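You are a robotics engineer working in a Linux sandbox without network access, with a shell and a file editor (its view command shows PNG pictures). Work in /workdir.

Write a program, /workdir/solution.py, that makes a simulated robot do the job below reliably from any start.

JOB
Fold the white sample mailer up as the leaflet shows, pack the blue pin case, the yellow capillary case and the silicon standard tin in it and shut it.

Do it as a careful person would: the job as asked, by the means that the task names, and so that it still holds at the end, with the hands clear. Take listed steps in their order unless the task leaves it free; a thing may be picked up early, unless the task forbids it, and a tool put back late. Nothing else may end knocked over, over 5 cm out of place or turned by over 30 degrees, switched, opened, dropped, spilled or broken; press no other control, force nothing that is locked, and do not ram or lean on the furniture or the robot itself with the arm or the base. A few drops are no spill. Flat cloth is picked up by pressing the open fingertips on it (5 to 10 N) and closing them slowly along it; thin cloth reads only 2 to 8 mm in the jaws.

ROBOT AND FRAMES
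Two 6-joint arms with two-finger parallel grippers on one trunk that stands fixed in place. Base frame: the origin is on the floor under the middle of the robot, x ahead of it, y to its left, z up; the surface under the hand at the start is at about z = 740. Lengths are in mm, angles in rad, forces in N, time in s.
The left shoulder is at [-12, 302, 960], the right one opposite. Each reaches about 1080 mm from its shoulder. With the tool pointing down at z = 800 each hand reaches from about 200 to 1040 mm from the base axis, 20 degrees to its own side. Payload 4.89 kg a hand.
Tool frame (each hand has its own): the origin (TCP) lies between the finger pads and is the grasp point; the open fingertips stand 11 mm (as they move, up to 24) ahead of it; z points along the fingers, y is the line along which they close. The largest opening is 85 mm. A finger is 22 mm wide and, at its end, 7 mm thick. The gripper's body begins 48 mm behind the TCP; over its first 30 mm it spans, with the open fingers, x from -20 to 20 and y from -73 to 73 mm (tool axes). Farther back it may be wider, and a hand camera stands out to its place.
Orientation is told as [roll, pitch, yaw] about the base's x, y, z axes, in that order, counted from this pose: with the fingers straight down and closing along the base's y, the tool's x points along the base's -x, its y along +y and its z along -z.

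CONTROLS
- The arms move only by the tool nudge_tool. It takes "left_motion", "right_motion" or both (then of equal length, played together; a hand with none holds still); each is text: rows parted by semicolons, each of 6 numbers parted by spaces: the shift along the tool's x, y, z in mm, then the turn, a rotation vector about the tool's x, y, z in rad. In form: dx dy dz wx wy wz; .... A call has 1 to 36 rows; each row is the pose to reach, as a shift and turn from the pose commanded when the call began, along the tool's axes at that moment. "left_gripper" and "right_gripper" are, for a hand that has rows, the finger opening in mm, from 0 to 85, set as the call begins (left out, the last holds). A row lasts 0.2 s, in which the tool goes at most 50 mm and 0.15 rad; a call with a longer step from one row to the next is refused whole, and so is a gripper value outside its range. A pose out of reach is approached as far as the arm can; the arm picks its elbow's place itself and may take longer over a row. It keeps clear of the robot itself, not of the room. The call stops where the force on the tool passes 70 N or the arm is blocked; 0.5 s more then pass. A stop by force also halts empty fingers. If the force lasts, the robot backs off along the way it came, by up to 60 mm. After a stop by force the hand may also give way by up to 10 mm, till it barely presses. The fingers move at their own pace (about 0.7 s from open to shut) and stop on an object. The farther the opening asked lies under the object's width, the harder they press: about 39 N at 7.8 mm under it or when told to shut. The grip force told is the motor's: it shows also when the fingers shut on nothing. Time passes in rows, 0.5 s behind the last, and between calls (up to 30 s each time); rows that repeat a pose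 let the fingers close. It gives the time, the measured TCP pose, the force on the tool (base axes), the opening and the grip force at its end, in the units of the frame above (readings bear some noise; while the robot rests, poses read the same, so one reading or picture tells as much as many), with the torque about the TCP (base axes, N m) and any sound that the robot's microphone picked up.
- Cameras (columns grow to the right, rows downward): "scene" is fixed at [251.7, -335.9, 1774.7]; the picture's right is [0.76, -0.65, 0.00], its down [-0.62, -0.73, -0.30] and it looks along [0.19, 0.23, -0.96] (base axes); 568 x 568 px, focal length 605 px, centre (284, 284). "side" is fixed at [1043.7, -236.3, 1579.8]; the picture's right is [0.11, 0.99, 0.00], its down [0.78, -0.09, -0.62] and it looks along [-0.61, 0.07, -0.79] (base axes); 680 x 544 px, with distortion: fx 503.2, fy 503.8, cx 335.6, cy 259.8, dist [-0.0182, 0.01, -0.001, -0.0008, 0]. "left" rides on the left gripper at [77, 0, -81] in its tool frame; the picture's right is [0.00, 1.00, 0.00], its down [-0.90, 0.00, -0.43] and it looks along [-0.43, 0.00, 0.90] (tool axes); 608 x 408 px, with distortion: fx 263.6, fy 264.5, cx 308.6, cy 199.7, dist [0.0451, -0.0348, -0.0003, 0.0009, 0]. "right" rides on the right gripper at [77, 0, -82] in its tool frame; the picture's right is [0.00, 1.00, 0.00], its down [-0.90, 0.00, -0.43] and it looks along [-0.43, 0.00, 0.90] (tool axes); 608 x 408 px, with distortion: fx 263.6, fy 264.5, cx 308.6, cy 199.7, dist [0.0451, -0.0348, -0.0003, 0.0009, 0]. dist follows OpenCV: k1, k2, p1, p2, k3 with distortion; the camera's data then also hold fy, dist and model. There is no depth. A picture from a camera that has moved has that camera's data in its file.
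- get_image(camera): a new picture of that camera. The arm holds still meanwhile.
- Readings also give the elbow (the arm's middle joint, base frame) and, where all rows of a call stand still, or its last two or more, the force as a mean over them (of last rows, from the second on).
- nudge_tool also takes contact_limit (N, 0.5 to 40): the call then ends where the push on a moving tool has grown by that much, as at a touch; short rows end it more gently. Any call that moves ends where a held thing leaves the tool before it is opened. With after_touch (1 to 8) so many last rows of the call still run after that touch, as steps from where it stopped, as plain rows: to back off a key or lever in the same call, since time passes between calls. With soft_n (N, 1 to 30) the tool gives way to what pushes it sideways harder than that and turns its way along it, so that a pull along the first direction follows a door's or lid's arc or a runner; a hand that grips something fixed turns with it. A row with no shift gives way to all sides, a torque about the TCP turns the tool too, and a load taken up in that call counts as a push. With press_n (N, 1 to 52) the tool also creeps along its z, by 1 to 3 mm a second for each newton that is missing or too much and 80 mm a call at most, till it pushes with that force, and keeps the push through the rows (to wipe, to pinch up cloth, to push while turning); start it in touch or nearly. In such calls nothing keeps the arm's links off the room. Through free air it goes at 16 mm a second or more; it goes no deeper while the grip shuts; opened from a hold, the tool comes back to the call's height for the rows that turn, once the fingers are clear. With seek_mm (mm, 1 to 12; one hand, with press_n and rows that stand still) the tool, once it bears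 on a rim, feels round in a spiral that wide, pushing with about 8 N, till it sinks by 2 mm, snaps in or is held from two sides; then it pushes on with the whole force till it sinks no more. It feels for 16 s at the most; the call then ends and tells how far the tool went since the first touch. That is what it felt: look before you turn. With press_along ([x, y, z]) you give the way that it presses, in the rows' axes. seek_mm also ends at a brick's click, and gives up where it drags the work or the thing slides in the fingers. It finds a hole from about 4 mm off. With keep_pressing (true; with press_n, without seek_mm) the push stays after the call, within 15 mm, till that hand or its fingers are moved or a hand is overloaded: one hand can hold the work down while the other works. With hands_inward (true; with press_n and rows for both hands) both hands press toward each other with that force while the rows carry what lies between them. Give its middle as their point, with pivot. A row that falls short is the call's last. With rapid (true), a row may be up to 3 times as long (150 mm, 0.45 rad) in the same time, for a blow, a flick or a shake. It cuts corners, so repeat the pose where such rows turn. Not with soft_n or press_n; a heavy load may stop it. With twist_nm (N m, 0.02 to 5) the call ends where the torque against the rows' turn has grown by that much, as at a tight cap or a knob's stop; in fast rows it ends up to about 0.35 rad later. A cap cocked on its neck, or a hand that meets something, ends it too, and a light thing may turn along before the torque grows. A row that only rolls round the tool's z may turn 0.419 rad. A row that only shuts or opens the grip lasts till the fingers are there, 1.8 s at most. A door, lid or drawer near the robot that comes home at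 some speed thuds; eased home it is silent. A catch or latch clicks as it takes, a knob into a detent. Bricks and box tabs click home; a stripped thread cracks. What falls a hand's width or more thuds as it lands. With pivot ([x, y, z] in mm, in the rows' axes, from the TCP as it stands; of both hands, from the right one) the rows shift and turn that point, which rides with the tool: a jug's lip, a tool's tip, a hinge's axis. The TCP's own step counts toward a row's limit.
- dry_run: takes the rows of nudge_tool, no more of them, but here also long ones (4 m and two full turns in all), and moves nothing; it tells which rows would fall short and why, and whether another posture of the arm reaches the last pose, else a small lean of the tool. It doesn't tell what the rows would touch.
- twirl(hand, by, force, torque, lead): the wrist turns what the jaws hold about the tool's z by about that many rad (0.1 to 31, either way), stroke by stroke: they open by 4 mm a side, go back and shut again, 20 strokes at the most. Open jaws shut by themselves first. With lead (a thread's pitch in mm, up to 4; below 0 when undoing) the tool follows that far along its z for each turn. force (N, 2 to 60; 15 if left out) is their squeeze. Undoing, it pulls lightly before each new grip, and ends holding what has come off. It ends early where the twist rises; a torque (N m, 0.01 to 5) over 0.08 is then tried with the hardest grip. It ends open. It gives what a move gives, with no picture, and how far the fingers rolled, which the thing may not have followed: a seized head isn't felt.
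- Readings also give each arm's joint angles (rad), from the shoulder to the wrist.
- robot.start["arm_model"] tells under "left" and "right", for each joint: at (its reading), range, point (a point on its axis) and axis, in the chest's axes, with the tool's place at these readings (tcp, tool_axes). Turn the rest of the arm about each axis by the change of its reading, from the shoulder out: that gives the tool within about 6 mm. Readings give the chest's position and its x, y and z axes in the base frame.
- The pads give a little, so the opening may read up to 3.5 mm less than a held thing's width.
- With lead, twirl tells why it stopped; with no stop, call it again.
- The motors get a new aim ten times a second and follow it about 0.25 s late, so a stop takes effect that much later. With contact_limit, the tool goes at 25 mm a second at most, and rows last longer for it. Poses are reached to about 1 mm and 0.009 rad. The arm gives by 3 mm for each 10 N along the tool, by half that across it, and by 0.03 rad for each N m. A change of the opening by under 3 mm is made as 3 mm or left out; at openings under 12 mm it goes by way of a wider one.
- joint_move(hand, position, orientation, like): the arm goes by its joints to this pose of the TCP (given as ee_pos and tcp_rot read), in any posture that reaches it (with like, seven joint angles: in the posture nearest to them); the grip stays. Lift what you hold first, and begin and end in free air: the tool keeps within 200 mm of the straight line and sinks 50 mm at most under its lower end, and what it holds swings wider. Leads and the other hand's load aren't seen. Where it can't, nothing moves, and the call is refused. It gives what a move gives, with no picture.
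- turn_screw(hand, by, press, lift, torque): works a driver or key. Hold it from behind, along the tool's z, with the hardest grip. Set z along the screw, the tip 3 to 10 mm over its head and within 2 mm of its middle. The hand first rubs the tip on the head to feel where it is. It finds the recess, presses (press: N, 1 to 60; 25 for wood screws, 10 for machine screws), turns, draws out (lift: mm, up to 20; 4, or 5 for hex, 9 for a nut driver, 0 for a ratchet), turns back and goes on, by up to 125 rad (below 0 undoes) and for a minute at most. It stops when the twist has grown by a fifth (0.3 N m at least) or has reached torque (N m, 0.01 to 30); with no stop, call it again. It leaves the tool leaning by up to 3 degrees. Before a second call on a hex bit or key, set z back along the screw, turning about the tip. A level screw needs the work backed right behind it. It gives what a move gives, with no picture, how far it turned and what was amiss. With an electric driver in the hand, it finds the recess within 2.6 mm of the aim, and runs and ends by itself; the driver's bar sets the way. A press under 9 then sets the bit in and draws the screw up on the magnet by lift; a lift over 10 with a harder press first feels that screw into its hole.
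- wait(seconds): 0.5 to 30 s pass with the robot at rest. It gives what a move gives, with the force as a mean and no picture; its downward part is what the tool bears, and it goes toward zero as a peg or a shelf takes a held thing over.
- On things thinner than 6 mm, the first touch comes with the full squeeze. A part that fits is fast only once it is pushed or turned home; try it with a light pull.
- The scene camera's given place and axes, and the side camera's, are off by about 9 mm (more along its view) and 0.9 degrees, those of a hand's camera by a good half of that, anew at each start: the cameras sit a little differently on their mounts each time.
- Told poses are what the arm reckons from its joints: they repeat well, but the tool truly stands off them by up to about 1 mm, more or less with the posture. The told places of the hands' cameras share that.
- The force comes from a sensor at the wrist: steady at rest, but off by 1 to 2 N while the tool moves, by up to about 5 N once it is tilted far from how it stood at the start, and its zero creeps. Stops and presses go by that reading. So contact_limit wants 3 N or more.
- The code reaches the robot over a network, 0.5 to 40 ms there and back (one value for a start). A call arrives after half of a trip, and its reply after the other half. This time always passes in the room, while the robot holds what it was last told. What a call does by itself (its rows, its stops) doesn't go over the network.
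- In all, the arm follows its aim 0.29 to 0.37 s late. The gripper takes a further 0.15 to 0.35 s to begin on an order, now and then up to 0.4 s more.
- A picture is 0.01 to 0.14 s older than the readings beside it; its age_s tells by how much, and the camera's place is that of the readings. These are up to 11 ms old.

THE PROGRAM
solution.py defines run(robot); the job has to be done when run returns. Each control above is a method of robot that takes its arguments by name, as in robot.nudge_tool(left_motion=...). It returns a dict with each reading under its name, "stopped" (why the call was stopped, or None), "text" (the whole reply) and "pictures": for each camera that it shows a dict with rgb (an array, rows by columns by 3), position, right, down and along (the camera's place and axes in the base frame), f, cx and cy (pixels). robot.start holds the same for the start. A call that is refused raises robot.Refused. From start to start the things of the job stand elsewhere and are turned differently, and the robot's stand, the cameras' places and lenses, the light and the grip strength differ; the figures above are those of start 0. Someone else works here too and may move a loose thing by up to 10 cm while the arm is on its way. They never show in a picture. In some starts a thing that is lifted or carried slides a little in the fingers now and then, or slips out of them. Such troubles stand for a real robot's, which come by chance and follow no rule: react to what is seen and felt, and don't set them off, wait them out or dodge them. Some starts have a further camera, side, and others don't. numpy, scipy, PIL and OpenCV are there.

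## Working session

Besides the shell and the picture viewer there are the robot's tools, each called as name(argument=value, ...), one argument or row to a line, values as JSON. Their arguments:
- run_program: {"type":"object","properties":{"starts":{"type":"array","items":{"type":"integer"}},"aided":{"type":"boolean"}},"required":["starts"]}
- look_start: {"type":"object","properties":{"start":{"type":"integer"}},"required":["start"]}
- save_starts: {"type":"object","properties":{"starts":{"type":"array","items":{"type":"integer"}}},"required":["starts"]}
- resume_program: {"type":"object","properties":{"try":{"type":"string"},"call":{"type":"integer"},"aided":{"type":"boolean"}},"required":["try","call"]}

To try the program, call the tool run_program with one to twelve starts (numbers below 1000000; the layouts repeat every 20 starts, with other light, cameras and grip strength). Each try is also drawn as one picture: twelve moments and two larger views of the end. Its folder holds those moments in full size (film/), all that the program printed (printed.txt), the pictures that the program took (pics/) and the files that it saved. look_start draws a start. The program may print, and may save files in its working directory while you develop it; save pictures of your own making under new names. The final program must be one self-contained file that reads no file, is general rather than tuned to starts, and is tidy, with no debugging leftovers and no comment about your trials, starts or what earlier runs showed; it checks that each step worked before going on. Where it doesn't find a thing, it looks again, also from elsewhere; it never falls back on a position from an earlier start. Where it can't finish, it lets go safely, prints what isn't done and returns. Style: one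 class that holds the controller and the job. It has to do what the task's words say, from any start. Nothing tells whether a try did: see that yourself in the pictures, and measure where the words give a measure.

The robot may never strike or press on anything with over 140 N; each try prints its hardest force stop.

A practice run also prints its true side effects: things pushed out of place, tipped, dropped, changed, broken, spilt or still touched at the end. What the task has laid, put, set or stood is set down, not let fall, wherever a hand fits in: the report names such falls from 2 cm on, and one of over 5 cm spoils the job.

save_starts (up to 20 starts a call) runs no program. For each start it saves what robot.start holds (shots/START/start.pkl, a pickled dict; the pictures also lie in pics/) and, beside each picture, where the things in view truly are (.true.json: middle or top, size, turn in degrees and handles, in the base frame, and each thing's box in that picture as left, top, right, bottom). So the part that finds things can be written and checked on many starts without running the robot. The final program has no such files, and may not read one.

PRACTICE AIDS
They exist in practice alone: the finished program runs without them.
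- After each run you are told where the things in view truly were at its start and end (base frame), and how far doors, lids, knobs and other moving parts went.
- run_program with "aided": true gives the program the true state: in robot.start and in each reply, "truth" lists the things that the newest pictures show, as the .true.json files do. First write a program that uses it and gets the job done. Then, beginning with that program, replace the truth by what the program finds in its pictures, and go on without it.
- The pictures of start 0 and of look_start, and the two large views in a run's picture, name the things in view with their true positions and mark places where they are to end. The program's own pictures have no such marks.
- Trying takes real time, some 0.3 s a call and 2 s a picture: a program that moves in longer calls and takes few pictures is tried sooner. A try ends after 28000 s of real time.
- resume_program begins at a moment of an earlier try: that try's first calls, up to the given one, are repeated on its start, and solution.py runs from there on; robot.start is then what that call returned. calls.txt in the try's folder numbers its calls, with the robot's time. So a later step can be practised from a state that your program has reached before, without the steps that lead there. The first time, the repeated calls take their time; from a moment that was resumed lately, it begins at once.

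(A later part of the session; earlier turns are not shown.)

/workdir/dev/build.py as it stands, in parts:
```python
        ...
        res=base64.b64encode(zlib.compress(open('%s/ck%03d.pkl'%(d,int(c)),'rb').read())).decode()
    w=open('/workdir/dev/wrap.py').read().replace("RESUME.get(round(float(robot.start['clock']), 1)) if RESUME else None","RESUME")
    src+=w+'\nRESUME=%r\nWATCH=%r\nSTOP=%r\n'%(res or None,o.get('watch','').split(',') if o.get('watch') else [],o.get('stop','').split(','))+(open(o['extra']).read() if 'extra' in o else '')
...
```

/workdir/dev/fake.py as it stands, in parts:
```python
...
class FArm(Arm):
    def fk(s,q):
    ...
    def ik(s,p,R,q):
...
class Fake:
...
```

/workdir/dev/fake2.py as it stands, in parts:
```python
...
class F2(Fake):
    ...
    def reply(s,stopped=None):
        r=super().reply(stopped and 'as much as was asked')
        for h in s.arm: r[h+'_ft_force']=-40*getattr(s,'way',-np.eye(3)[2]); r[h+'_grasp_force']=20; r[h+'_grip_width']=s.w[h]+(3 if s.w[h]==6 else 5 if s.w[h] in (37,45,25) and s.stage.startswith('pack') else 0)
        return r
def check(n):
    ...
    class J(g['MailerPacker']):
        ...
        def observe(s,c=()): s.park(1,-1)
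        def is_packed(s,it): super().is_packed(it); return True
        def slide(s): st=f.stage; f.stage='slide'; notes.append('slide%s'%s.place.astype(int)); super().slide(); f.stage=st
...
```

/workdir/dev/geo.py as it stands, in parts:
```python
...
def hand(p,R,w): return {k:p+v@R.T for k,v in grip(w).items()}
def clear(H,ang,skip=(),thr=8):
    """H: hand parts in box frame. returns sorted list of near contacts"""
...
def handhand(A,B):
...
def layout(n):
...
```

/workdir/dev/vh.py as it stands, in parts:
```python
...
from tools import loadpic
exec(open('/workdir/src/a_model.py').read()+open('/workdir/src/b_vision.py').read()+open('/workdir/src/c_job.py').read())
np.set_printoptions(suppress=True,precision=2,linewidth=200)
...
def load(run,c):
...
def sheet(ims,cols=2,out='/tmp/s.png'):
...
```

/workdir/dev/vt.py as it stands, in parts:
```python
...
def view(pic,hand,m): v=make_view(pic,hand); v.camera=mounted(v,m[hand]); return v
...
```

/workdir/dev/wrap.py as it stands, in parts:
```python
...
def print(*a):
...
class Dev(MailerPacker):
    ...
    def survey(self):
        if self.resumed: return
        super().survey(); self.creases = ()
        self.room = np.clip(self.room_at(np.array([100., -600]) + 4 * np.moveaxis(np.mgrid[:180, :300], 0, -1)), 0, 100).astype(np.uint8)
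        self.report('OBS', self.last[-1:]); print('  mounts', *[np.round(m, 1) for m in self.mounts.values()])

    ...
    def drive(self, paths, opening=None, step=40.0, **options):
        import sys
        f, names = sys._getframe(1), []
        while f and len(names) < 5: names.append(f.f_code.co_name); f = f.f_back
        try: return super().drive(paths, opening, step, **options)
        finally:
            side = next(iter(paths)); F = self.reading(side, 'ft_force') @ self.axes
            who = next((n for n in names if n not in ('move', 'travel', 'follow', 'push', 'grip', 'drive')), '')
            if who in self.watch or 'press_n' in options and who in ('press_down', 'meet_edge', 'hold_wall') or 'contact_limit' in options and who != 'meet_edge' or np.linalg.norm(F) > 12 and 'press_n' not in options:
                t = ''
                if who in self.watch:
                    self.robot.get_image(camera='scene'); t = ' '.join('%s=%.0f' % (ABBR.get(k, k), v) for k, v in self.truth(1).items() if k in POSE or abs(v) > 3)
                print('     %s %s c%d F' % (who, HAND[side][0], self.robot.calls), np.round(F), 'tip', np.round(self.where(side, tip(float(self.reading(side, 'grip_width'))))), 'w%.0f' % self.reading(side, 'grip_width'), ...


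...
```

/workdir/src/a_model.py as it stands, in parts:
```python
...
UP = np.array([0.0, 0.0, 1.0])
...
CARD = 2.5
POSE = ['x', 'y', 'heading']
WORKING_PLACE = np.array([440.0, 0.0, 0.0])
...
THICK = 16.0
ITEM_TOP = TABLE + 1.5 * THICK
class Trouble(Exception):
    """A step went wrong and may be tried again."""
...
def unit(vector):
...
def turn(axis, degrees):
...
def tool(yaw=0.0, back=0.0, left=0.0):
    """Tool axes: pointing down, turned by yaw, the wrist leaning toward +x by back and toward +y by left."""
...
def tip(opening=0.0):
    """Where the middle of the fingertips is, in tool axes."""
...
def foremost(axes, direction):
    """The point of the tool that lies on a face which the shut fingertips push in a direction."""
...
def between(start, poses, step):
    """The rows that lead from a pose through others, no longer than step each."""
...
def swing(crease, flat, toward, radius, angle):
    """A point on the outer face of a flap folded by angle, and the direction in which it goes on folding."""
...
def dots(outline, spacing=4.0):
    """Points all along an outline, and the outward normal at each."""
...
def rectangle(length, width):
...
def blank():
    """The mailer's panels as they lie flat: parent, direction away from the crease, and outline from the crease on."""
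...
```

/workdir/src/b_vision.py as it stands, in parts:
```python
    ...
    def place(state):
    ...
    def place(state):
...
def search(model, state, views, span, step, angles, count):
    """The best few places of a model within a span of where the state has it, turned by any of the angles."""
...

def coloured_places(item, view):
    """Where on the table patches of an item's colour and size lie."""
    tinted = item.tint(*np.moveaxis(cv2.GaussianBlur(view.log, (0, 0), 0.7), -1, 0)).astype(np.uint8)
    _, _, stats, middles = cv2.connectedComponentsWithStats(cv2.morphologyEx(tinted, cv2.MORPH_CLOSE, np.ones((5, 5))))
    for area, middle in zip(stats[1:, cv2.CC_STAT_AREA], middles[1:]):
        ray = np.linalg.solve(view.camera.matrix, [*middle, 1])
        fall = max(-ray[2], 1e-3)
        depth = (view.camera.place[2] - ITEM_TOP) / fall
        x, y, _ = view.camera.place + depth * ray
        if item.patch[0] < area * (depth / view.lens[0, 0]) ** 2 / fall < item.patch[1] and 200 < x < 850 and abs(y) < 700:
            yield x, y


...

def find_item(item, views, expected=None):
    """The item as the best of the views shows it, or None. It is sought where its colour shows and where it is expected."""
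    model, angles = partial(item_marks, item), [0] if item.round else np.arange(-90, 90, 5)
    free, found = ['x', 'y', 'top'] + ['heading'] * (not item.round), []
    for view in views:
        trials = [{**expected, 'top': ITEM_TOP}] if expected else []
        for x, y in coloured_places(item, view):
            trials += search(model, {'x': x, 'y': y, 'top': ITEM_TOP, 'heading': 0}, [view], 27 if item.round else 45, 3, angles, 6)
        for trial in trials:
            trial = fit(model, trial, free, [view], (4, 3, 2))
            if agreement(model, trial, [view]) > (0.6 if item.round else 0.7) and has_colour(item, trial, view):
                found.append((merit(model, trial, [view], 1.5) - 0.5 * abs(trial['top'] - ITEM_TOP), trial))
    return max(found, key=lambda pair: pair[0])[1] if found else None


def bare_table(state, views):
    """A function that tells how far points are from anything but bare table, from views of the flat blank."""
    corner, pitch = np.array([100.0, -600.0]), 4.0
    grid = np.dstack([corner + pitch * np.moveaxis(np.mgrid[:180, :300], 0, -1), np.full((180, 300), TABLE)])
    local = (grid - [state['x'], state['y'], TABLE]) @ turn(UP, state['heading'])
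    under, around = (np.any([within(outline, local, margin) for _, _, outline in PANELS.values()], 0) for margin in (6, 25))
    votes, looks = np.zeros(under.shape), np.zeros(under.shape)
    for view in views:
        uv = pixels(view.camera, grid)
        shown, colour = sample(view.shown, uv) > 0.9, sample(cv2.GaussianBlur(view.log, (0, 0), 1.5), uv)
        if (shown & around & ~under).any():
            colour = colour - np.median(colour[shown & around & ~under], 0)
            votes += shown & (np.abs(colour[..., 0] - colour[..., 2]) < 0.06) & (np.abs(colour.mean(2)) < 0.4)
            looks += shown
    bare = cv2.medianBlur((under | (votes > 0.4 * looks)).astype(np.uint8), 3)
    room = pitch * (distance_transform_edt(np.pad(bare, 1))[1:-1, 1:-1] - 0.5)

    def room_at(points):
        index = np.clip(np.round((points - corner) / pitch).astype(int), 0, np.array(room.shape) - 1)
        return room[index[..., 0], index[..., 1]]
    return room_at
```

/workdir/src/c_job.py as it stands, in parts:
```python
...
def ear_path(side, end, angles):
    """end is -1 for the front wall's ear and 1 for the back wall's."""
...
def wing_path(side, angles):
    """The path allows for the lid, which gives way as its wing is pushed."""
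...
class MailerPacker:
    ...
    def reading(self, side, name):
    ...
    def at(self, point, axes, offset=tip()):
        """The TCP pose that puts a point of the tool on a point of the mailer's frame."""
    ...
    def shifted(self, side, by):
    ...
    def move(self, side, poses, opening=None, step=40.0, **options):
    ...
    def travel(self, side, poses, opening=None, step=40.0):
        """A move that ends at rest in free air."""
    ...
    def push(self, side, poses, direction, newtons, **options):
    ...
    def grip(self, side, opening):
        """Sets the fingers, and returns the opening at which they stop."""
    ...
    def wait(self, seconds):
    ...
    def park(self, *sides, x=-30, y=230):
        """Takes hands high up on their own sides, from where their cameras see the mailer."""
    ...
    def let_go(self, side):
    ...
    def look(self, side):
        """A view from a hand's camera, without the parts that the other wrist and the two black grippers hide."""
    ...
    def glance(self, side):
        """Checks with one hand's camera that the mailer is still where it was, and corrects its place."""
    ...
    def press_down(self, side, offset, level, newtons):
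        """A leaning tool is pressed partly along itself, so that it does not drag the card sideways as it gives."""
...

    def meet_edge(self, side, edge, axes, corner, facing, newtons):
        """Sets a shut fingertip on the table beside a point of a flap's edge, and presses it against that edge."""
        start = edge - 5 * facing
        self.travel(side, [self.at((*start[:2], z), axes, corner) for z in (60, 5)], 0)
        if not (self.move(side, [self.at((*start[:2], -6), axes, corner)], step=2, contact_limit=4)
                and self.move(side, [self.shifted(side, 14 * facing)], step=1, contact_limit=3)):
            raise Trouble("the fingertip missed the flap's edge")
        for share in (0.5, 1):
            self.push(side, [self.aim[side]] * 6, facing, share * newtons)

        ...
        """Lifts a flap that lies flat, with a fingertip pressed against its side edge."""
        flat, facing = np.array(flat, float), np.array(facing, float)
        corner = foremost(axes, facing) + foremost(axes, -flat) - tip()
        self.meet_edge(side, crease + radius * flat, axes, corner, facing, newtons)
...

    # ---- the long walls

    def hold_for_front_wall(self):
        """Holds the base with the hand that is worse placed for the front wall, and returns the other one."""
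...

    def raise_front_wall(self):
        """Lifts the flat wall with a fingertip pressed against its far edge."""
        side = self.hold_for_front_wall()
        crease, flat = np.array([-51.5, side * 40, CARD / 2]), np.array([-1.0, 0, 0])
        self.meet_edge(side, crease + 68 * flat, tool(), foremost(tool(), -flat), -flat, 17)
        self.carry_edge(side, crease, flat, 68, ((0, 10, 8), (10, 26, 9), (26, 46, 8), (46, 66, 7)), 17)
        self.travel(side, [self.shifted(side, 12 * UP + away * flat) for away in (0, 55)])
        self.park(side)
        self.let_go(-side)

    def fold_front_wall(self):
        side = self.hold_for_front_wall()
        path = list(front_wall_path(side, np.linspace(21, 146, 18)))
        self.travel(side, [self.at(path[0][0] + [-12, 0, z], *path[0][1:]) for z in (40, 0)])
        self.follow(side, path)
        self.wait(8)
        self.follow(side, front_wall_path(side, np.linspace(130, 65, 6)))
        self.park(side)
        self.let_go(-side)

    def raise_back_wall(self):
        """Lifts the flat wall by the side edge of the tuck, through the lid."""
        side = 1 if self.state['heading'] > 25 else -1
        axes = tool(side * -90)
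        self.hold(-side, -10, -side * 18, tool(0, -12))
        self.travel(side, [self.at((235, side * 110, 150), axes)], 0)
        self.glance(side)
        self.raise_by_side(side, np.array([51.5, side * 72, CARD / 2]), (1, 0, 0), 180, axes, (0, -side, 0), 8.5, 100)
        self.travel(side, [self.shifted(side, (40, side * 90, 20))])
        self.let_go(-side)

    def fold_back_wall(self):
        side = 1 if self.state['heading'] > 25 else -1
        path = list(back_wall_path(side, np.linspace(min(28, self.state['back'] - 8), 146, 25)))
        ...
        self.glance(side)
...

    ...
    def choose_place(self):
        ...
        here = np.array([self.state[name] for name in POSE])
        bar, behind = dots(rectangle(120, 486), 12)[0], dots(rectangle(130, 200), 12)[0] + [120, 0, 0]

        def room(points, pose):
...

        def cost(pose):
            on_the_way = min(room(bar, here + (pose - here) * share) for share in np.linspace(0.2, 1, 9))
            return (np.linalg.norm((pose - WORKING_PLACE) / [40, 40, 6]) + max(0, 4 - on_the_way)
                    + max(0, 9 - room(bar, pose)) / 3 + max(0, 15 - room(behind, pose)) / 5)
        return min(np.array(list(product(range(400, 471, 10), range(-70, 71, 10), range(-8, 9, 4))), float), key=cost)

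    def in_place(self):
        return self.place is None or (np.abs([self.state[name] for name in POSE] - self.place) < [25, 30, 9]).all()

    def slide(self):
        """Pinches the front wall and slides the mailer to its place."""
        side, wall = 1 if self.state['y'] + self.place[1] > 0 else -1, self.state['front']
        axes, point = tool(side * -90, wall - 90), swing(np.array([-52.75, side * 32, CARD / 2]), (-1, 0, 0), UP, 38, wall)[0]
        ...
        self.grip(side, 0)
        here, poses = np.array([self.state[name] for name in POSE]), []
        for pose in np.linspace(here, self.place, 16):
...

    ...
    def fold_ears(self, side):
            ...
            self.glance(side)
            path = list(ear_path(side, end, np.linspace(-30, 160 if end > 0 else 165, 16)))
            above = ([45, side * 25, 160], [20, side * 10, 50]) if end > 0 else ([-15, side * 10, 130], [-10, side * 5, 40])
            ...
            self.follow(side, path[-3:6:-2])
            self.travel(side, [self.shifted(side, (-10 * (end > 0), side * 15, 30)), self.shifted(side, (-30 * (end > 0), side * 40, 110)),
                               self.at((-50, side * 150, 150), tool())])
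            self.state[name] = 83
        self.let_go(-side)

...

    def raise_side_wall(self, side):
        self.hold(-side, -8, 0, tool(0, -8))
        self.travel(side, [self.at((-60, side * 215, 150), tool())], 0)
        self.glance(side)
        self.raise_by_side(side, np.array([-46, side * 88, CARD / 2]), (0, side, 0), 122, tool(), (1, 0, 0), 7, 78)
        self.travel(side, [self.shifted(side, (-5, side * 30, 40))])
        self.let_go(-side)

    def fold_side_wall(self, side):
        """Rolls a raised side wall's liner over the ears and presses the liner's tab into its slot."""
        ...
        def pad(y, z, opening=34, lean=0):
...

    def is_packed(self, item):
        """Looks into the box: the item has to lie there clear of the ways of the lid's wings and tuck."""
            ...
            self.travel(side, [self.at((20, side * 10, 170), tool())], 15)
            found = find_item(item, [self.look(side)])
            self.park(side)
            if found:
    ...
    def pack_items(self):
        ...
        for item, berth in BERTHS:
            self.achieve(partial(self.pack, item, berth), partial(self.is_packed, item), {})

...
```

View /workdir/start0/pics/000_side.png

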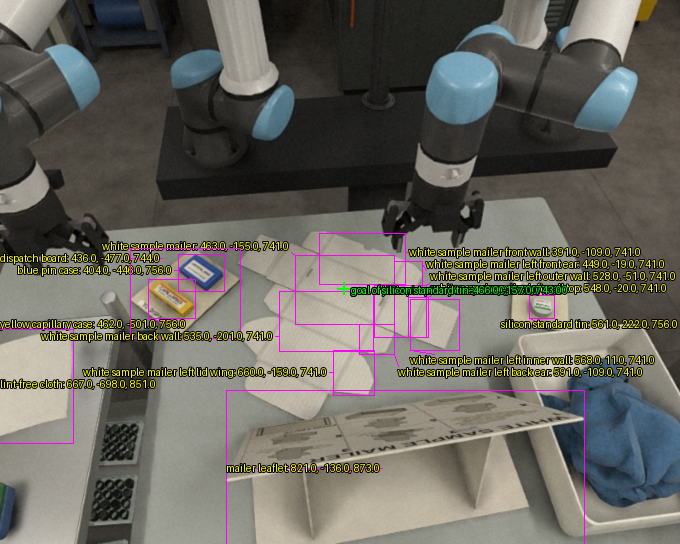

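```bash
cd /workdir; cp -r src /workdir/dev/src_044; python3 - <<'EOF'
import re
p='/workdir/src/c_job.py'; s=open(p).read()
a=s.index("    def meet_edge(self"); b=s.index("    # ---- the long walls")
s=s[:a]+'''    def over_front_wall(self, side, y, lean):
        """Takes a hand over the standing front wall, and returns the point and the tool axes for pinching it."""
        wall = self.state['front']
        point = swing(np.array([-52.75, side * y, CARD / 2]), (-1, 0, 0), UP, 38, wall)[0]
        axes = turn((0, 1, 0), wall - 90) @ turn((side, 0, 0), lean) @ tool(side * -90)
        self.travel(side, [self.at(point + [-10, 0, 130], axes)], 36)
        self.glance(side)
        return point, axes

    def pinch(self, side, point, axes):
        self.travel(side, [self.at(point - back * axes[:, 2], axes) for back in (70, 0)], step=20)
        if not 0.5 < self.grip(side, 0) < 6:
            raise Trouble('the front wall is not between the fingers')

    def tilt(self, side, point, axes, crease, axis, angle, give=0):
        """Rocks the base over one of its creases by the pinched front wall, so that the table bends the flap beyond."""
        hinge, poses = np.array([-51.5, 0, CARD / 2]), []
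        for share in np.linspace(0, 1, 13):
            spin, flex = turn(axis, share * angle), turn((0, -1, 0), share * give)
            poses.append(self.at(crease + spin @ (hinge + flex @ (point - hinge) - crease), spin @ flex @ axes))
        self.move(side, poses, step=12)
        self.wait(5)
        self.move(side, poses[::-1], step=12)
        self.let_go(side)

'''+s[b:]
a=s.index("    def raise_front_wall"); b=s.index("    def fold_front_wall")
s=s[:a]+'''    def raise_front_wall(self):
        """Presses a fingertip against the flat wall's far edge, and carries that edge along its arc by friction."""
        side = self.hold_for_front_wall()
        crease, flat = np.array([-51.5, side * 40, CARD / 2]), np.array([-1.0, 0, 0])
        corner, start = foremost(tool(), -flat), (crease + 73 * flat)[:2]
        self.travel(side, [self.at((*start, z), tool(), corner) for z in (60, 5)], 0)
        if not (self.move(side, [self.at((*start, -6), tool(), corner)], step=2, contact_limit=4)
                and self.move(side, [self.shifted(side, -14 * flat)], step=1, contact_limit=3)):
            raise Trouble("the fingertip missed the front wall's edge")
        for newtons in (8.5, 17):
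            self.push(side, [self.aim[side]] * 6, -flat, newtons)
        for low, high, rows in ((0, 10, 8), (10, 26, 9), (26, 46, 8), (46, 66, 7)):
            arc = [swing(crease, flat, UP, 68, angle)[0] for angle in np.linspace(low, high, rows + 1)]
            way = unit(2 * crease - arc[0] - arc[-1])
            self.push(side, [self.shifted(side, point - arc[0]) for point in arc[1:]], way, 17)
            if self.reading(side, 'ft_force') @ self.axes @ way > -2:
                raise Trouble("the front wall's edge slipped off the fingertip")
        self.travel(side, [self.shifted(side, 12 * UP + away * flat) for away in (0, 55)])
        self.park(side)
        self.let_go(-side)

'''+s[b:]
a=s.index("    def raise_back_wall"); b=s.index("    def fold_back_wall")
s=s[:a]+'''    def raise_back_wall(self):
        """One hand holds the flat back wall down while the other tips the base up against it."""
        side = 1 if self.state['heading'] > 0 else -1
        axes = tool(side * 90, 0, side * -28)
        self.travel(-side, [self.at((88, -side * 120, 150), axes)], 0)
        grasp = self.over_front_wall(side, 40, 0)
        self.travel(-side, [self.at((88, -side * 72, z), axes, foremost(axes, -UP)) for z in (60, CARD + 6)])
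        self.press_down(-side, foremost(axes, -UP), CARD, 25)
        self.pinch(side, *grasp)
        self.tilt(side, *grasp, np.array([51.5, 0, CARD / 2]), (0, 1, 0), 64, 14)
        self.let_go(-side)

'''+s[b:]
a=s.index("        side, wall = 1 if self.state['y'] + self.place[1]"); b=s.index("        here, poses = np.array([self.state[name] for name in POSE]), []")
s=s[:a]+'''        side = 1 if self.state['y'] + self.place[1] > 0 else -1
        point, axes = self.over_front_wall(side, 32, 0)
        self.pinch(side, point, axes)
'''+s[b:]
a=s.index("    def raise_side_wall"); b=s.index("    def fold_side_wall(")
s=s[:a]+'''    def raise_side_wall(self, side):
        self.park(-side, y=330)
        grasp = self.over_front_wall(side, 55, 25)
        self.pinch(side, *grasp)
        self.tilt(side, *grasp, np.array([0, side * 88, CARD / 2]), (-side, 0, 0), 62)

'''+s[b:]
open(p,'w').write(s)
EOF
sed -i "s/(3 if s.w\[h\]==6 else/(3 if s.w[h] in (6,0) else/" dev/fake2.py
time python3 dev/fake2.py 2>&1 | cut -c1-420
```

```text
0(463 -155 -32) t=586 slide[440   0   0] front_wall hands 3 @53
1(427 -56 11) t=581 slide[440   0   0] 
2(476 -45 16) t=584 slide[420   0   0] raise_side_wall -1 joint 10 r2@235 | raise_side_wall 1 joint 10 l2@304
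3(375 -70 1) t=580 slide[440   0   0] 
4(388 11 -8) t=579 slide[440  10   0] front_wall hands 3 @50 | pack blue joint 5 r2@426
5(476 -92 0) t=581 slide[440   0   0] front_wall hands 3 @50
6(375 -4 4) t=581 slide[410  50  -4] raise_side_wall 1 joint 8 l2@302
7(360 -43 14) t=579 slide[400 -40   8] ears 1 joint 10 l2@206 | raise_side_wall -1 joint 10 r2@234 | raise_side_wall 1 joint 9 l2@304
8(379 -33 -7) t=580 slide[420  70   0] front_wall hands 3 @49 | raise_side_wall 1 joint 6 l2@303 | pack yell joint 9 r2@458
9(478 29 7) t=579 slide[440   0   0] 
10(415 96 17) t=581 slide[440  40   0] 
11(372 21 4) t=581 slide[440   0   0] pack blue joint 6 r2@427
12(466 17 0) t=582 slide[450  50   4] front_wall hands 3 @49 | raise_side_wall 1 joint 9 l2@302
13(406 83 -50) t=587 slide[420 -10  -8] back_wall laundry  4 l@133 | ears -1 joint 9 r2@175 | ears 1 laundry  5 l@201 | raise_side_wall -1 joint 6 r2@240
14(479 -8 2) t=580 slide[420  70   0] raise_side_wall 1 joint 6 l2@303
15(376 8 32) t=583 slide[420  50   0] raise_side_wall 1 joint 7 l2@306 | pack blue stand 2 r@429
16(403 65 18) t=581 slide[410 -30   0] raise_side_wall -1 joint 6 r2@235
17(441 76 -23) t=580 slide[460  20   0] front_wall hands 3 @50
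18(441 -66 -29) t=585 slide[440   0   0] front_wall hands 3 @51
19(366 82 -27) t=580 slide[460  70   8] front_wall hands 3 @49 | raise_side_wall 1 joint 7 l2@305 | pack blue joint 9 r2@428
real	0m50.767s
user	1m37.220s
sys	0m0.115s
```

```bash
cd /workdir; cat > /tmp/room.py <<'EOF'
import sys; sys.path.insert(0,'/workdir/dev')
exec(open('/workdir/dev/vh.py').read())
from geo import layout
ims=[]
for run in sys.argv[1:]:
    d=glob.glob('/workdir/runs/%s'%run)[0]; n=int(run.split('start')[1])%20
    cks=sorted(glob.glob(d+'/ck*.pkl')); c=pickle.load(open(cks[-1],'rb')); c0=pickle.load(open(cks[0],'rb'))
    im=cv2.cvtColor(np.clip(c['room'].astype(int)*6+60*(c['room']>0),0,255).astype(np.uint8),cv2.COLOR_GRAY2RGB)
    px=lambda P:np.round((np.asarray(P)[:,:2]-[100,-600])[:,::-1]/4).astype(np.int32)
    T=layout(n)[1]
    for k,t in T.items():
        if k.startswith('white'): continue
        P=np.c_[rectangle(*t['size'][:2]),np.zeros(4)]@turn(UP,t['yaw']).T+t['centre']; cv2.polylines(im,[px(P)],True,(255,0,0))
    for pose,col in (([c0['state'][k] for k in POSE],(0,200,0)),(c['place'],(0,80,255))):
        if pose is None: continue
        P=np.c_[rectangle(120,486),np.zeros(4)]@turn(UP,pose[2]).T+[*pose[:2],0]; cv2.polylines(im,[px(P)],True,col)
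    ims.append(np.ascontiguousarray(im[::-1,::-1])); print(run,c['place'])
sheet(ims,3)
EOF
python3 /tmp/room.py 044_start0 044_start2 044_start4 044_start15 044_start16 044_start19; grep -n -B3 -A6 "body" runs/044_start16/log.txt | cut -c1-260 | head -30
```

```text
40-  glr c129 t270 a0.68 400 60 9
41-     press_down r c131 F [-11.  -3.  39.] tip [ -3. -74.   4.] w86 
42-  gll c132 t274 a0.62 399(401) 60 9
43:     > c137 left hand out of reach, approached as far as the arm can: row 1 (row 1: the arm would meet the robot's body; short by 26.0 mm and 0.0 rad)
44-Trying again: the left hand did not get to its place.
45:     > c138 left hand out of reach, approached as far as the arm can: row 1 (row 1: the arm would meet the robot's body; short by 17.0 mm and 0.0 rad)
46-     withdraw l c138 F [ 1. -1. -1.] tip [ 26. 118.  25.] w0 
47-     withdraw r c139 F [-1. -0.  0.] tip [ -9. -75. 174.] w85 
48:     > c140 left hand out of reach, approached as far as the arm can: row 1 (row 1: the arm would meet the robot's body; short by 34.0 mm and 0.0 rad)
49:     > c143 left hand out of reach, approached as far as the arm can: row 1 (row 1: the arm would meet the robot's body; short by 35.0 mm and 0.0 rad)
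50-  OBS c143 t307 a0.70 399 60 9 Fro=68 Bac=76 lbEar=84 lfEar=-5 rbEar=85 rfEar=82
51-== fold_ears 1 c143 t307
52-  glr c145 t308 a0.74 399 60 9
53-     press_down r c147 F [-11.  -6.  40.] tip [ -4. -75.   4.] w86 
54-  gll c148 t312 a0.56 398(400) 60 9
55:     > c149 left hand out of reach, approached as far as the arm can: row 1 (row 1: the arm would meet the robot's body; short by 17.0 mm and 0.122 rad)
56-Trying again: the left hand did not get to its place.
57:     > c150 left hand out of reach, approached as far as the arm can: row 1 (row 1: the arm would meet the robot's body; short by 17.0 mm and 0.0 rad)
58-     withdraw l c150 F [ 0. -0. -0.] tip [ 24. 119.  26.] w0 
59-     withdraw r c151 F [-1. -0.  1.] tip [ -8. -76. 174.] w85 
60:     > c152 left hand out of reach, approached as far as the arm can: row 1 (row 1: the arm would meet the robot's body; short by 35.0 mm and 0.0 rad)
61:     > c155 left hand out of reach, approached as far as the arm can: row 1 (row 1: the arm would meet the robot's body; short by 35.0 mm and 0.0 rad)
62-  OBS c155 t332 a0.69 400 60 9 Fro=68 Bac=76 lbEar=84 lfEar=-5 rbEar=85 rfEar=82
63-== fold_ears 1 c155 t332
64-  glr c157 t334 a0.72 400 60 9
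65-     press_down r c159 F [-11.  -3.  39.] tip [ -4. -74.   3.] w86 
66-  gll c160 t338 a0.54 398(401) 59 8
67:     > c161 left hand out of reach, approached as far as the arm can: row 1 (row 1: the arm would meet the robot's body; short by 17.0 mm and 0.122 rad)
68-Trying again: the left hand did not get to its place.
69:     > c162 left hand out of reach, approached as far as the arm can: row 1 (row 1: the arm would meet the robot's body; short by 17.0 mm and 0.0 rad)Traceback (most recent call last):
  File "/tmp/room.py", line 13, in <module>
    P=np.c_[rectangle(*t['size'][:2]),np.zeros(4)]@turn(UP,t['yaw']).T+t['centre']; cv2.polylines(im,[px(P)],True,(255,0,0))
                       ~^^^^^^^^
KeyError: 'size'
```

View /tmp/s.png

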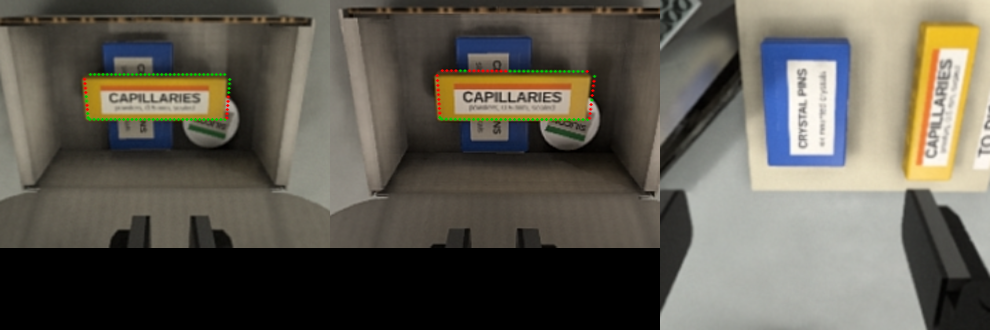

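```bash
cd /workdir; sed -i "s/if k.startswith('white'): continue/if k.startswith('white') or 'size' not in t: continue/" /tmp/room.py; cp /tmp/room.py dev/room.py
python3 /tmp/room.py 044_start0 044_start2 044_start4 044_start15 044_start16 044_start19
python3 - <<'EOF'
import json,numpy as np,sys,pickle
sys.path.insert(0,'dev')
c=json.load(open('start0/pics/000_side.json')); 
P=np.array(c['position']);A=np.array([c['right'],c['down'],c['along']])
def hit(u,v,z):
    r=np.array([(u-c['cx'])/c['f'],(v-c['cy'])/c['f'],1])@A; return np.round(P+r*(z-P[2])/r[2])
for uv in ((157,107),(160,178),(615,143),(595,63)): print(uv,hit(*uv,960))
for z in (900,880): print(hit(161,197,z))
print('post',[hit(108,297,z) for z in (850,900,950)],[hit(128,335,z) for z in (850,900)])
from fake import *
import glob
for n in range(20):
    T=layout(n)[1]
    if n in (0,2): print(n,[(k,t['centre'],t.get('size')) for k,t in T.items() if not k.startswith(('white','goal'))])
EOF
grep -E "^(13[5-9]|14[0-3])\b" runs/044_start16/calls.txt | cut -c1-200
```

```text
044_start0 [400. -20.   4.]
044_start2 [420.   0.   0.]
044_start4 [440.   0.   0.]
044_start15 [430.  50.  -4.]
044_start16 [400.  60.   8.]
044_start19 [470.  50.   8.]
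(157, 107) [ 124. -503.  960.]
(160, 178) [ 340. -475.  960.]
(615, 143) [338. 381. 960.]
(595, 63) [ 65. 462. 960.]
[ 326. -490.  900.]
[ 305. -498.  880.]
post [array([ 513., -576.,  850.]), array([ 549., -553.,  900.]), array([ 586., -529.,  950.])] [array([ 594., -531.,  850.]), array([ 625., -510.,  900.])]
0 [('blue pin case', [404.0, -446.0, 756.0], [80.0, 50.0, 16.0]), ('yellow capillary case', [462.0, -501.0, 756.0], [100.0, 30.0, 16.0]), ('silicon standard tin', [561.0, 222.0, 756.0], [43.0, 42.0, 16.0]), ('lint-free cloth', [667.0, -698.0, 851.0], None), ('dispatch board', [436.0, -477.0, 744.0], [140.0, 170.0, 8.0]), ('mailer leaflet', [821.0, -136.0, 873.0], [420.0, 193.0, 265.0])]
2 [('blue pin case', [587.0, -496.0, 756.0], [80.0, 50.0, 16.0]), ('yellow capillary case', [532.0, -437.0, 756.0], [100.0, 30.0, 16.0]), ('silicon standard tin', [564.0, 226.0, 756.0], [43.0, 42.0, 16.0]), ('dispatch board', [556.0, -463.0, 744.0], [140.0, 170.0, 8.0]), ('standards board', [570.0, 234.0, 744.0], [110.0, 100.0, 8.0])]
135 285.5 s wait
136 288.3 s nudge_tool
137 289.1 s nudge_tool
138 289.9 s nudge_tool
139 298.0 s nudge_tool
140 299.4 s nudge_tool
141 299.4 s get_image
142 299.5 s get_image
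143 307.2 s nudge_tool
```

View /tmp/s.png

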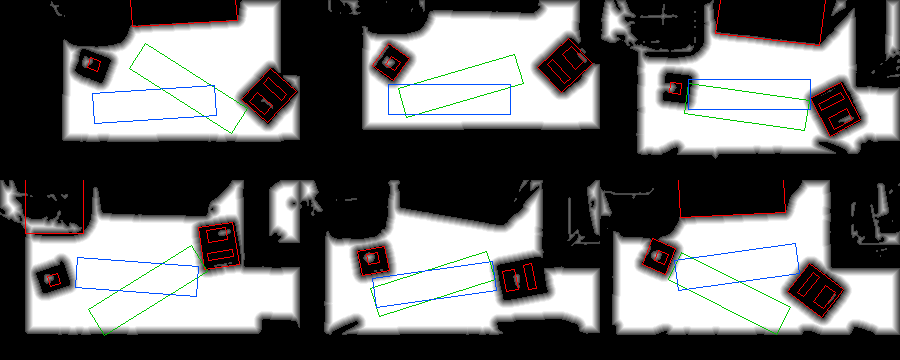

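```bash
cd /workdir; python3 - <<'EOF'
import sys; sys.path.insert(0,'dev')
from fake import *
np.set_printoptions(suppress=True,precision=1,linewidth=200)
f=Fake(16); a=f.arm['left']; print(np.degrees(a.rng))
d=pickle.load(open('runs/044_start16/ck143.pkl','rb')); n=d['now']; print(n['left_ee_pos'],n['left_tcp_rot'],np.degrees(n['left_joint angles']))
q=np.array(n['left_joint angles'])[a.i]; print(a.fk(q)[2])
p,R,P=a.fk(a.q0); print(P)
EOF
python3 dev/sheet.py 2>&1 | head -5; cat dev/sheet.py; ls runs/044_start16/film
```

```text
[[-170.  170.]
 [ -95.  112.]
 [   2.  164.]
 [ -66.  273.]
 [-170.  170.]
 [-175.  175.]]
[397.9, 194.1, 785.3] [0.068, -0.643, -1.14] [ -7.3  26.8   0.  159.1 202.9  56.6 -66.2]
[[  60.1  420.   959.9]
 [  77.6  283.1  959.9]
 [ 251.1  437.3 1339.2]
 [ 211.   432.2  949.3]
 [ 227.1  306.2  949.3]
 [ 353.1  266.8  898.6]]
[[  60.1  420.   959.9]
 [  24.7  286.6  959.9]
 [ 120.4  396.7 1380. ]
 [ 475.5  302.4 1243.3]
 [ 442.9  179.6 1243.3]
 [ 539.5  154.1 1143.2]]
Traceback (most recent call last):
  File "/workdir/dev/sheet.py", line 3, in <module>
    run=glob.glob('/workdir/runs/'+sys.argv[1]+'*')[0]; ims=[]; H=int(sys.argv[2]); cols=int(sys.argv[3])
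                                   ~~~~~~~~^^^
IndexError: list index out of range
import sys,cv2,numpy as np,glob
# sheet.py run name[:x0,y0,x1,y1] ...  -> /tmp/s.png
run=glob.glob('/workdir/runs/'+sys.argv[1]+'*')[0]; ims=[]; H=int(sys.argv[2]); cols=int(sys.argv[3])
for a in sys.argv[4:]:
    n,*c=a.split(':'); f=sorted(glob.glob(f'{run}/pics/{n}*.png'))[0]; im=cv2.imread(f)
    if c: x0,y0,x1,y1=map(int,c[0].split(',')); im=im[y0:y1,x0:x1]
    im=cv2.resize(im,None,fx=H/im.shape[0],fy=H/im.shape[0],interpolation=cv2.INTER_CUBIC); cv2.putText(im,f.split('/')[-1][:-4],(4,14),0,0.5,(0,255,255),1); ims.append(im)
W=max(i.shape[1] for i in ims); ims=[np.pad(i,((0,0),(0,W-i.shape[1]),(0,0))) for i in ims]
while len(ims)%cols: ims.append(ims[0]*0)
cv2.imwrite('/tmp/s.png',np.vstack([np.hstack(ims[k:k+cols]) for k in range(0,len(ims),cols)]))
00_0s.png
01_21s.png
02_45s.png
03_65s.png
04_91s.png
05_117s.png
06_150s.png
07_188s.png
08_237s.png
09_285s.png
10_373s.png
11_442s.png
```

```bash
cd /workdir; cat > dev/elbow.py <<'EOF'
import sys; sys.path.insert(0,'/workdir/dev')
from fake import *
exec(open('src/a_model.py').read()+open('src/b_vision.py').read()+open('src/c_job.py').read())
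f=Fake(16); a=f.arm['left']
def worst(pose,path):
    q=a.q0.copy(); R=turn(UP,pose[2]); o=np.array([*pose[:2],740.]); w=[]
    for p,ax,off in path:
        for i in range(4): q,e=a.ik(o+R@(p-ax@off),R@ax,q)
        w.append(np.degrees(q[2]))
    return max(w),int(np.argmax(w))
def tiltpath(lean,y=55,ang=62):
    point=np.array([-57,y,39.]); ax=turn((0,1,0),-7)@turn((1,0,0),lean)@tool(-90); c=np.array([0,88,0.])
    return [(c+turn((-1,0,0),t)@(point-c),turn((-1,0,0),t)@ax,tip()) for t in np.linspace(0,ang,5)]
P={'bear':list(ear_path(1,1,np.linspace(-30,160,16))),'fear':list(ear_path(1,-1,np.linspace(-30,160,16))),'t25':tiltpath(25),'t35':tiltpath(35),
 'wing':list(wing_path(1,np.linspace(0,156,12))),'ridge':[(np.array([0,238,31.]),tool(0,0,20),tip())],'holdr':[(np.array([-12,88,68.]),tool(-90,0,28),tip())]}
for pose in ((440,0,0),(400,0,0),(440,60,0),(440,-60,0),(440,0,8),(440,0,-8),(400,60,8),(420,70,0),(400,0,8),(420,40,12)):
    print(pose,{k:'%.0f@%d'%worst(pose,v) for k,v in P.items()})
EOF
python3 dev/elbow.py
```

```text
(440, 0, 0) {'bear': '143@7', 'fear': '142@1', 't25': '151@4', 't35': '147@4', 'wing': '125@6', 'ridge': '141@0', 'holdr': '136@0'}
(400, 0, 0) {'bear': '148@7', 'fear': '147@4', 't25': '157@4', 't35': '152@4', 'wing': '130@6', 'ridge': '147@0', 'holdr': '141@0'}
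(440, 60, 0) {'bear': '146@7', 'fear': '150@1', 't25': '155@4', 't35': '151@4', 'wing': '128@6', 'ridge': '142@0', 'holdr': '139@0'}
(440, -60, 0) {'bear': '138@7', 'fear': '135@5', 't25': '146@4', 't35': '141@4', 'wing': '121@6', 'ridge': '138@0', 'holdr': '131@0'}
(440, 0, 8) {'bear': '147@7', 'fear': '143@5', 't25': '155@4', 't35': '150@4', 'wing': '130@6', 'ridge': '148@0', 'holdr': '139@0'}
(440, 0, -8) {'bear': '138@7', 'fear': '143@0', 't25': '146@4', 't35': '143@4', 'wing': '120@6', 'ridge': '134@0', 'holdr': '131@0'}
(400, 60, 8) {'bear': '157@7', 'fear': '154@5', 't25': '166@4', 't35': '160@4', 'wing': '138@6', 'ridge': '155@0', 'holdr': '149@0'}
(420, 70, 0) {'bear': '150@7', 'fear': '153@1', 't25': '158@4', 't35': '155@4', 'wing': '131@6', 'ridge': '145@0', 'holdr': '143@0'}
(400, 0, 8) {'bear': '152@7', 'fear': '147@6', 't25': '160@4', 't35': '154@4', 'wing': '135@6', 'ridge': '154@0', 'holdr': '145@0'}
(420, 40, 12) {'bear': '155@7', 'fear': '149@6', 't25': '163@4', 't35': '157@4', 'wing': '137@6', 'ridge': '155@0', 'holdr': '147@0'}
```

```bash
cd /workdir; python3 - <<'EOF'
p='/workdir/src/c_job.py'; s=open(p).read()
def rep(a,b,n=1):
    global s
    assert s.count(a)>=1,a
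    s=s.replace(a,b)
rep('''        bar, behind = dots(rectangle(120, 486), 12)[0], dots(rectangle(130, 200), 12)[0] + [120, 0, 0]
''','''        bar, behind = dots(rectangle(100, 458), 10)[0], dots(rectangle(130, 200), 12)[0] + [120, 0, 0]
''')
rep('''            on_the_way = min(room(bar, here + (pose - here) * share) for share in np.linspace(0.2, 1, 9))
            return (np.linalg.norm((pose - WORKING_PLACE) / [40, 40, 6]) + max(0, 4 - on_the_way)
                    + max(0, 9 - room(bar, pose)) / 3 + max(0, 15 - room(behind, pose)) / 5)
        return min(np.array(list(product(range(400, 471, 10), range(-70, 71, 10), range(-8, 9, 4))), float), key=cost)
''','''            on_the_way = min(room(bar, here + (pose - here) * share) for share in np.linspace(0.2, 1, 9))
            x, y, heading = pose - WORKING_PLACE
            elbows_bent_further = abs(0.07 * y + 0.4 * heading) - 0.13 * x
            return (np.linalg.norm([x / 40, y / 40, heading / 6]) + max(0, elbows_bent_further - 6) * 1.5
                    + max(0, 6 - on_the_way) / 2 + max(0, 15 - room(behind, pose)) / 5)
        return min(np.array(list(product(range(390, 481, 10), range(-70, 71, 10), range(-12, 13, 3))), float), key=cost)
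''')
rep("< [25, 30, 9]).all()","< [15, 20, 6]).all()")
rep("160 if end > 0 else 165, 16","160, 16")
rep('''            self.travel(side, [self.shifted(side, (-10 * (end > 0), side * 15, 30)), self.shifted(side, (-30 * (end > 0), side * 40, 110)),
                               self.at((-50, side * 150, 150), tool())])
''','''            self.travel(side, [self.shifted(side, (-10 * (end > 0), side * 10, 30)), self.at((-30, side * 140, 150), tool(side * -30))])
''')
rep('''self.over_front_wall(side, 55, 25)''','''self.over_front_wall(side, 55, 35)''')
rep('''(-side, 0, 0), 62)''','''(-side, 0, 0), 62, self.state['front'] - 90)''')
open(p,'w').write(s)
p='/workdir/src/b_vision.py'; s=open(p).read()
rep('''    room = pitch * (distance_transform_edt(np.pad(bare, 1))[1:-1, 1:-1] - 0.5)
''','''    room = pitch * (distance_transform_edt(np.pad(bare, 1))[1:-1, 1:-1] - distance_transform_edt(1 - bare) - bare + 0.5)
''')
rep('''A function that tells how far points are from anything but bare table, from views of the flat blank.''','''A function that tells how far points lie inside the bare part of the table, from views of the flat blank.''')
open(p,'w').write(s)
p='/workdir/dev/wrap.py'; s=open(p).read()
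rep("0, 100).astype(np.uint8)","-100, 100).astype(np.int8)")
rep("who in ('press_down', 'meet_edge', 'hold_wall') or 'contact_limit' in options and who != 'meet_edge'","who in ('press_down', 'hold_wall') or 'contact_limit' in options and who != 'raise_front_wall'")
open(p,'w').write(s)
EOF
cat > /tmp/clr.py <<'EOF'
import sys; sys.path.insert(0,'/workdir/dev')
import geo
from geo import *
exec(open('src/a_model.py').read()+open('src/b_vision.py').read()+open('src/c_job.py').read())
H=lambda p,ax,off=tip(),w=0: hand(np.array(p,float)-ax@off,ax,w)
# back ear retreat
ang=dict(front=83,back=83,beL=90,feL=0)
for end in (1,-1):
    path=list(ear_path(1,end,np.linspace(-30,160,16))); p,ax,off=path[-3:6:-2][-1]; t=p-ax@off
    ax2=tool(-30); rows=between((t,ax),[(t+[-10*(end>0),10,30],ax),(np.array([-30,140,150])-ax2@tip(),ax2)],15)
    for wl in (75,83,90):
        a=dict(ang,back=wl,feL=0 if end>0 else 85)
        print(end,wl,[clear(hand(*r,0),a,thr=6)[:1] for r in rows if clear(hand(*r,0),a,thr=6)])
# back tilt: holder against pincher and the mailer
side=1; axh=tool(side*90,0,side*-28); Hh=H((88,-72,2.5),axh,foremost(axh,-UP))
print('holder flat',clear(Hh,dict(front=83)))
wall=83; point=swing(np.array([-52.75,40,1.25]),(-1,0,0),UP,38,wall)[0]; axes=turn((0,1,0),wall-90)@tool(-90); hinge=np.array([-51.5,0,1.25]); crease=np.array([51.5,0,1.25])
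for sh in (0,.25,.5,.75,1):
    spin,flex=turn((0,1,0),64*sh),turn((0,-1,0),14*sh); Hp=H(crease+spin@(hinge+flex@(point-hinge)-crease),spin@flex@axes,w=2)
    Hl={k:(v-crease)@spin+crease for k,v in Hh.items()}
    print(sh,'hands %.0f'%handhand(Hh,Hp),[c for c in clear(Hl,dict(front=83-14*sh,back=64*sh),thr=25) if c[2] not in ('table','back','beR','lid')][:3])
# side tilt
axes=turn((0,1,0),wall-90)@turn((1,0,0),35)@tool(-90); point=swing(np.array([-52.75,55,1.25]),(-1,0,0),UP,38,wall)[0]
a=dict(front=83,back=85,beL=90,feL=97,beR=90,feR=90,outR=90,topR=94,inR=85.5)
for b in (70,35,0): print(b,clear(H(point-b*axes[:,2],axes,w=36),a,thr=12))
print(clear(H(point,axes,w=2),a,thr=12))
EOF
python3 /tmp/clr.py; python3 dev/fake2.py 2>&1 | cut -c1-420
```

```text
1 75 []
1 83 []
1 90 []
-1 75 []
-1 83 []
-1 90 []
holder flat [(np.float64(-0.1), 'pad', 'back'), (np.float64(2.0), 'pad', 'beR'), (np.float64(2.4), 'pad', 'table'), (np.float64(7.0), 'link', 'back'), (np.float64(7.0), 'link', 'beR')]
0 hands 119 [(np.float64(23.3), 'link', 'outR'), (np.float64(23.4), 'link', 'wingR'), (np.float64(24.6), 'link', 'base')]
0.25 hands 101 [(np.float64(23.4), 'link', 'wingR'), (np.float64(23.5), 'link', 'outR'), (np.float64(24.6), 'link', 'base')]
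0.5 hands 79 [(np.float64(23.4), 'link', 'wingR'), (np.float64(23.8), 'link', 'outR'), (np.float64(24.6), 'link', 'base')]
0.75 hands 70 [(np.float64(23.4), 'link', 'wingR'), (np.float64(24.2), 'link', 'outR'), (np.float64(24.6), 'link', 'base')]
1 hands 68 [(np.float64(8.4), 'body', 'feR'), (np.float64(10.5), 'link', 'outR'), (np.float64(12.0), 'body', 'front')]
70 []
35 []
0 []
[(np.float64(-1.2), 'link', 'front'), (np.float64(-0.4), 'pad', 'front')]
0(463 -155 -32) t=586 slide[440   0   0] front_wall hands 3 @53
1(427 -56 11) t=580 slide[440   0   0] 
2(476 -45 16) t=583 slide[430   0   0] 
3(375 -70 1) t=579 slide[440   0   0] 
4(388 11 -8) t=578 slide[440   0   0] front_wall hands 3 @50 | pack blue joint 5 r2@425
5(476 -92 0) t=580 slide[440   0   0] front_wall hands 3 @50
6(375 -4 4) t=580 slide[410  10  -3] 
7(360 -43 14) t=578 slide[400 -30   6] 
8(379 -33 -7) t=578 slide[440   0   0] front_wall hands 3 @49 | pack yell joint 9 r2@457
9(478 29 7) t=578 slide[440   0   0] 
10(415 96 17) t=581 slide[430  20   0] 
11(372 21 4) t=580 slide[440   0   0] pack blue joint 6 r2@426
12(466 17 0) t=580 slide[440  20   0] front_wall hands 3 @49
13(406 83 -50) t=586 slide[440 -10   0] back_wall laundry  4 l@133
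14(479 -8 2) t=579 slide[440   0   0] 
15(376 8 32) t=583 slide[440  20   0] pack blue stand 2 r@429
16(403 65 18) t=581 slide[420 -10   0] 
17(441 76 -23) t=580 slide[440  10   0] front_wall hands 3 @50
18(441 -66 -29) t=584 slide[440   0   0] front_wall hands 3 @51
19(366 82 -27) t=578 slide[440  70   0] front_wall hands 3 @49 | pack blue joint 9 r2@426
```

```bash
cd /workdir; python3 - <<'EOF'
def rep(a,b,n=1):
    global s
    assert s.count(a)>=1,a
    s=s.replace(a,b)
p='/workdir/src/b_vision.py'; s=open(p).read()
rep('''def coloured_places(item, view):
    """Where on the table patches of an item's colour and size lie."""''','''def coloured_places(item, view, top):
    """Where patches of an item's colour and size lie, if they are at the height top."""''')
rep("depth = (view.camera.place[2] - ITEM_TOP) / fall","depth = (view.camera.place[2] - top) / fall")
rep("def find_item(item, views, expected=None):","def find_item(item, views, expected=None, top=ITEM_TOP):")
rep("[{**expected, 'top': ITEM_TOP}] if expected","[{**expected, 'top': top}] if expected")
rep("coloured_places(item, view):\n            trials += search(model, {'x': x, 'y': y, 'top': ITEM_TOP,","coloured_places(item, view, top):\n            trials += search(model, {'x': x, 'y': y, 'top': top,")
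rep("abs(trial['top'] - ITEM_TOP)","abs(trial['top'] - top)")
open(p,'w').write(s)
p='/workdir/src/c_job.py'; s=open(p).read()
rep("def is_packed(self, item):","def is_packed(self, item, berth):")
rep('''            found = find_item(item, [self.look(side)])
            self.park(side)''','''            x, y, top = self.origin + self.axes @ berth.middle + THICK * UP
            found = find_item(item, [self.look(side)], {'x': x, 'y': y, 'heading': self.state['heading'] + berth.yaw}, top)
            self.park(side)''')
rep("partial(self.is_packed, item), {})","partial(self.is_packed, item, berth), {})")
rep("axes = tool(side * 90, 0, side * -28)","axes = tool(side * 90, 8, side * -28)")
open(p,'w').write(s)
EOF
sed -i 's/def is_packed(s,it): super().is_packed(it); return True/def is_packed(s,it,b): super().is_packed(it,b); return True/' dev/fake2.py
python3 dev/smoke.py | tail -2 | cut -c1-200; python3 dev/build.py dev watch=tilt,pinch stop=open_lid
```

```text
END c383 t636
  place [440.  70.   4.]
built 1309
```

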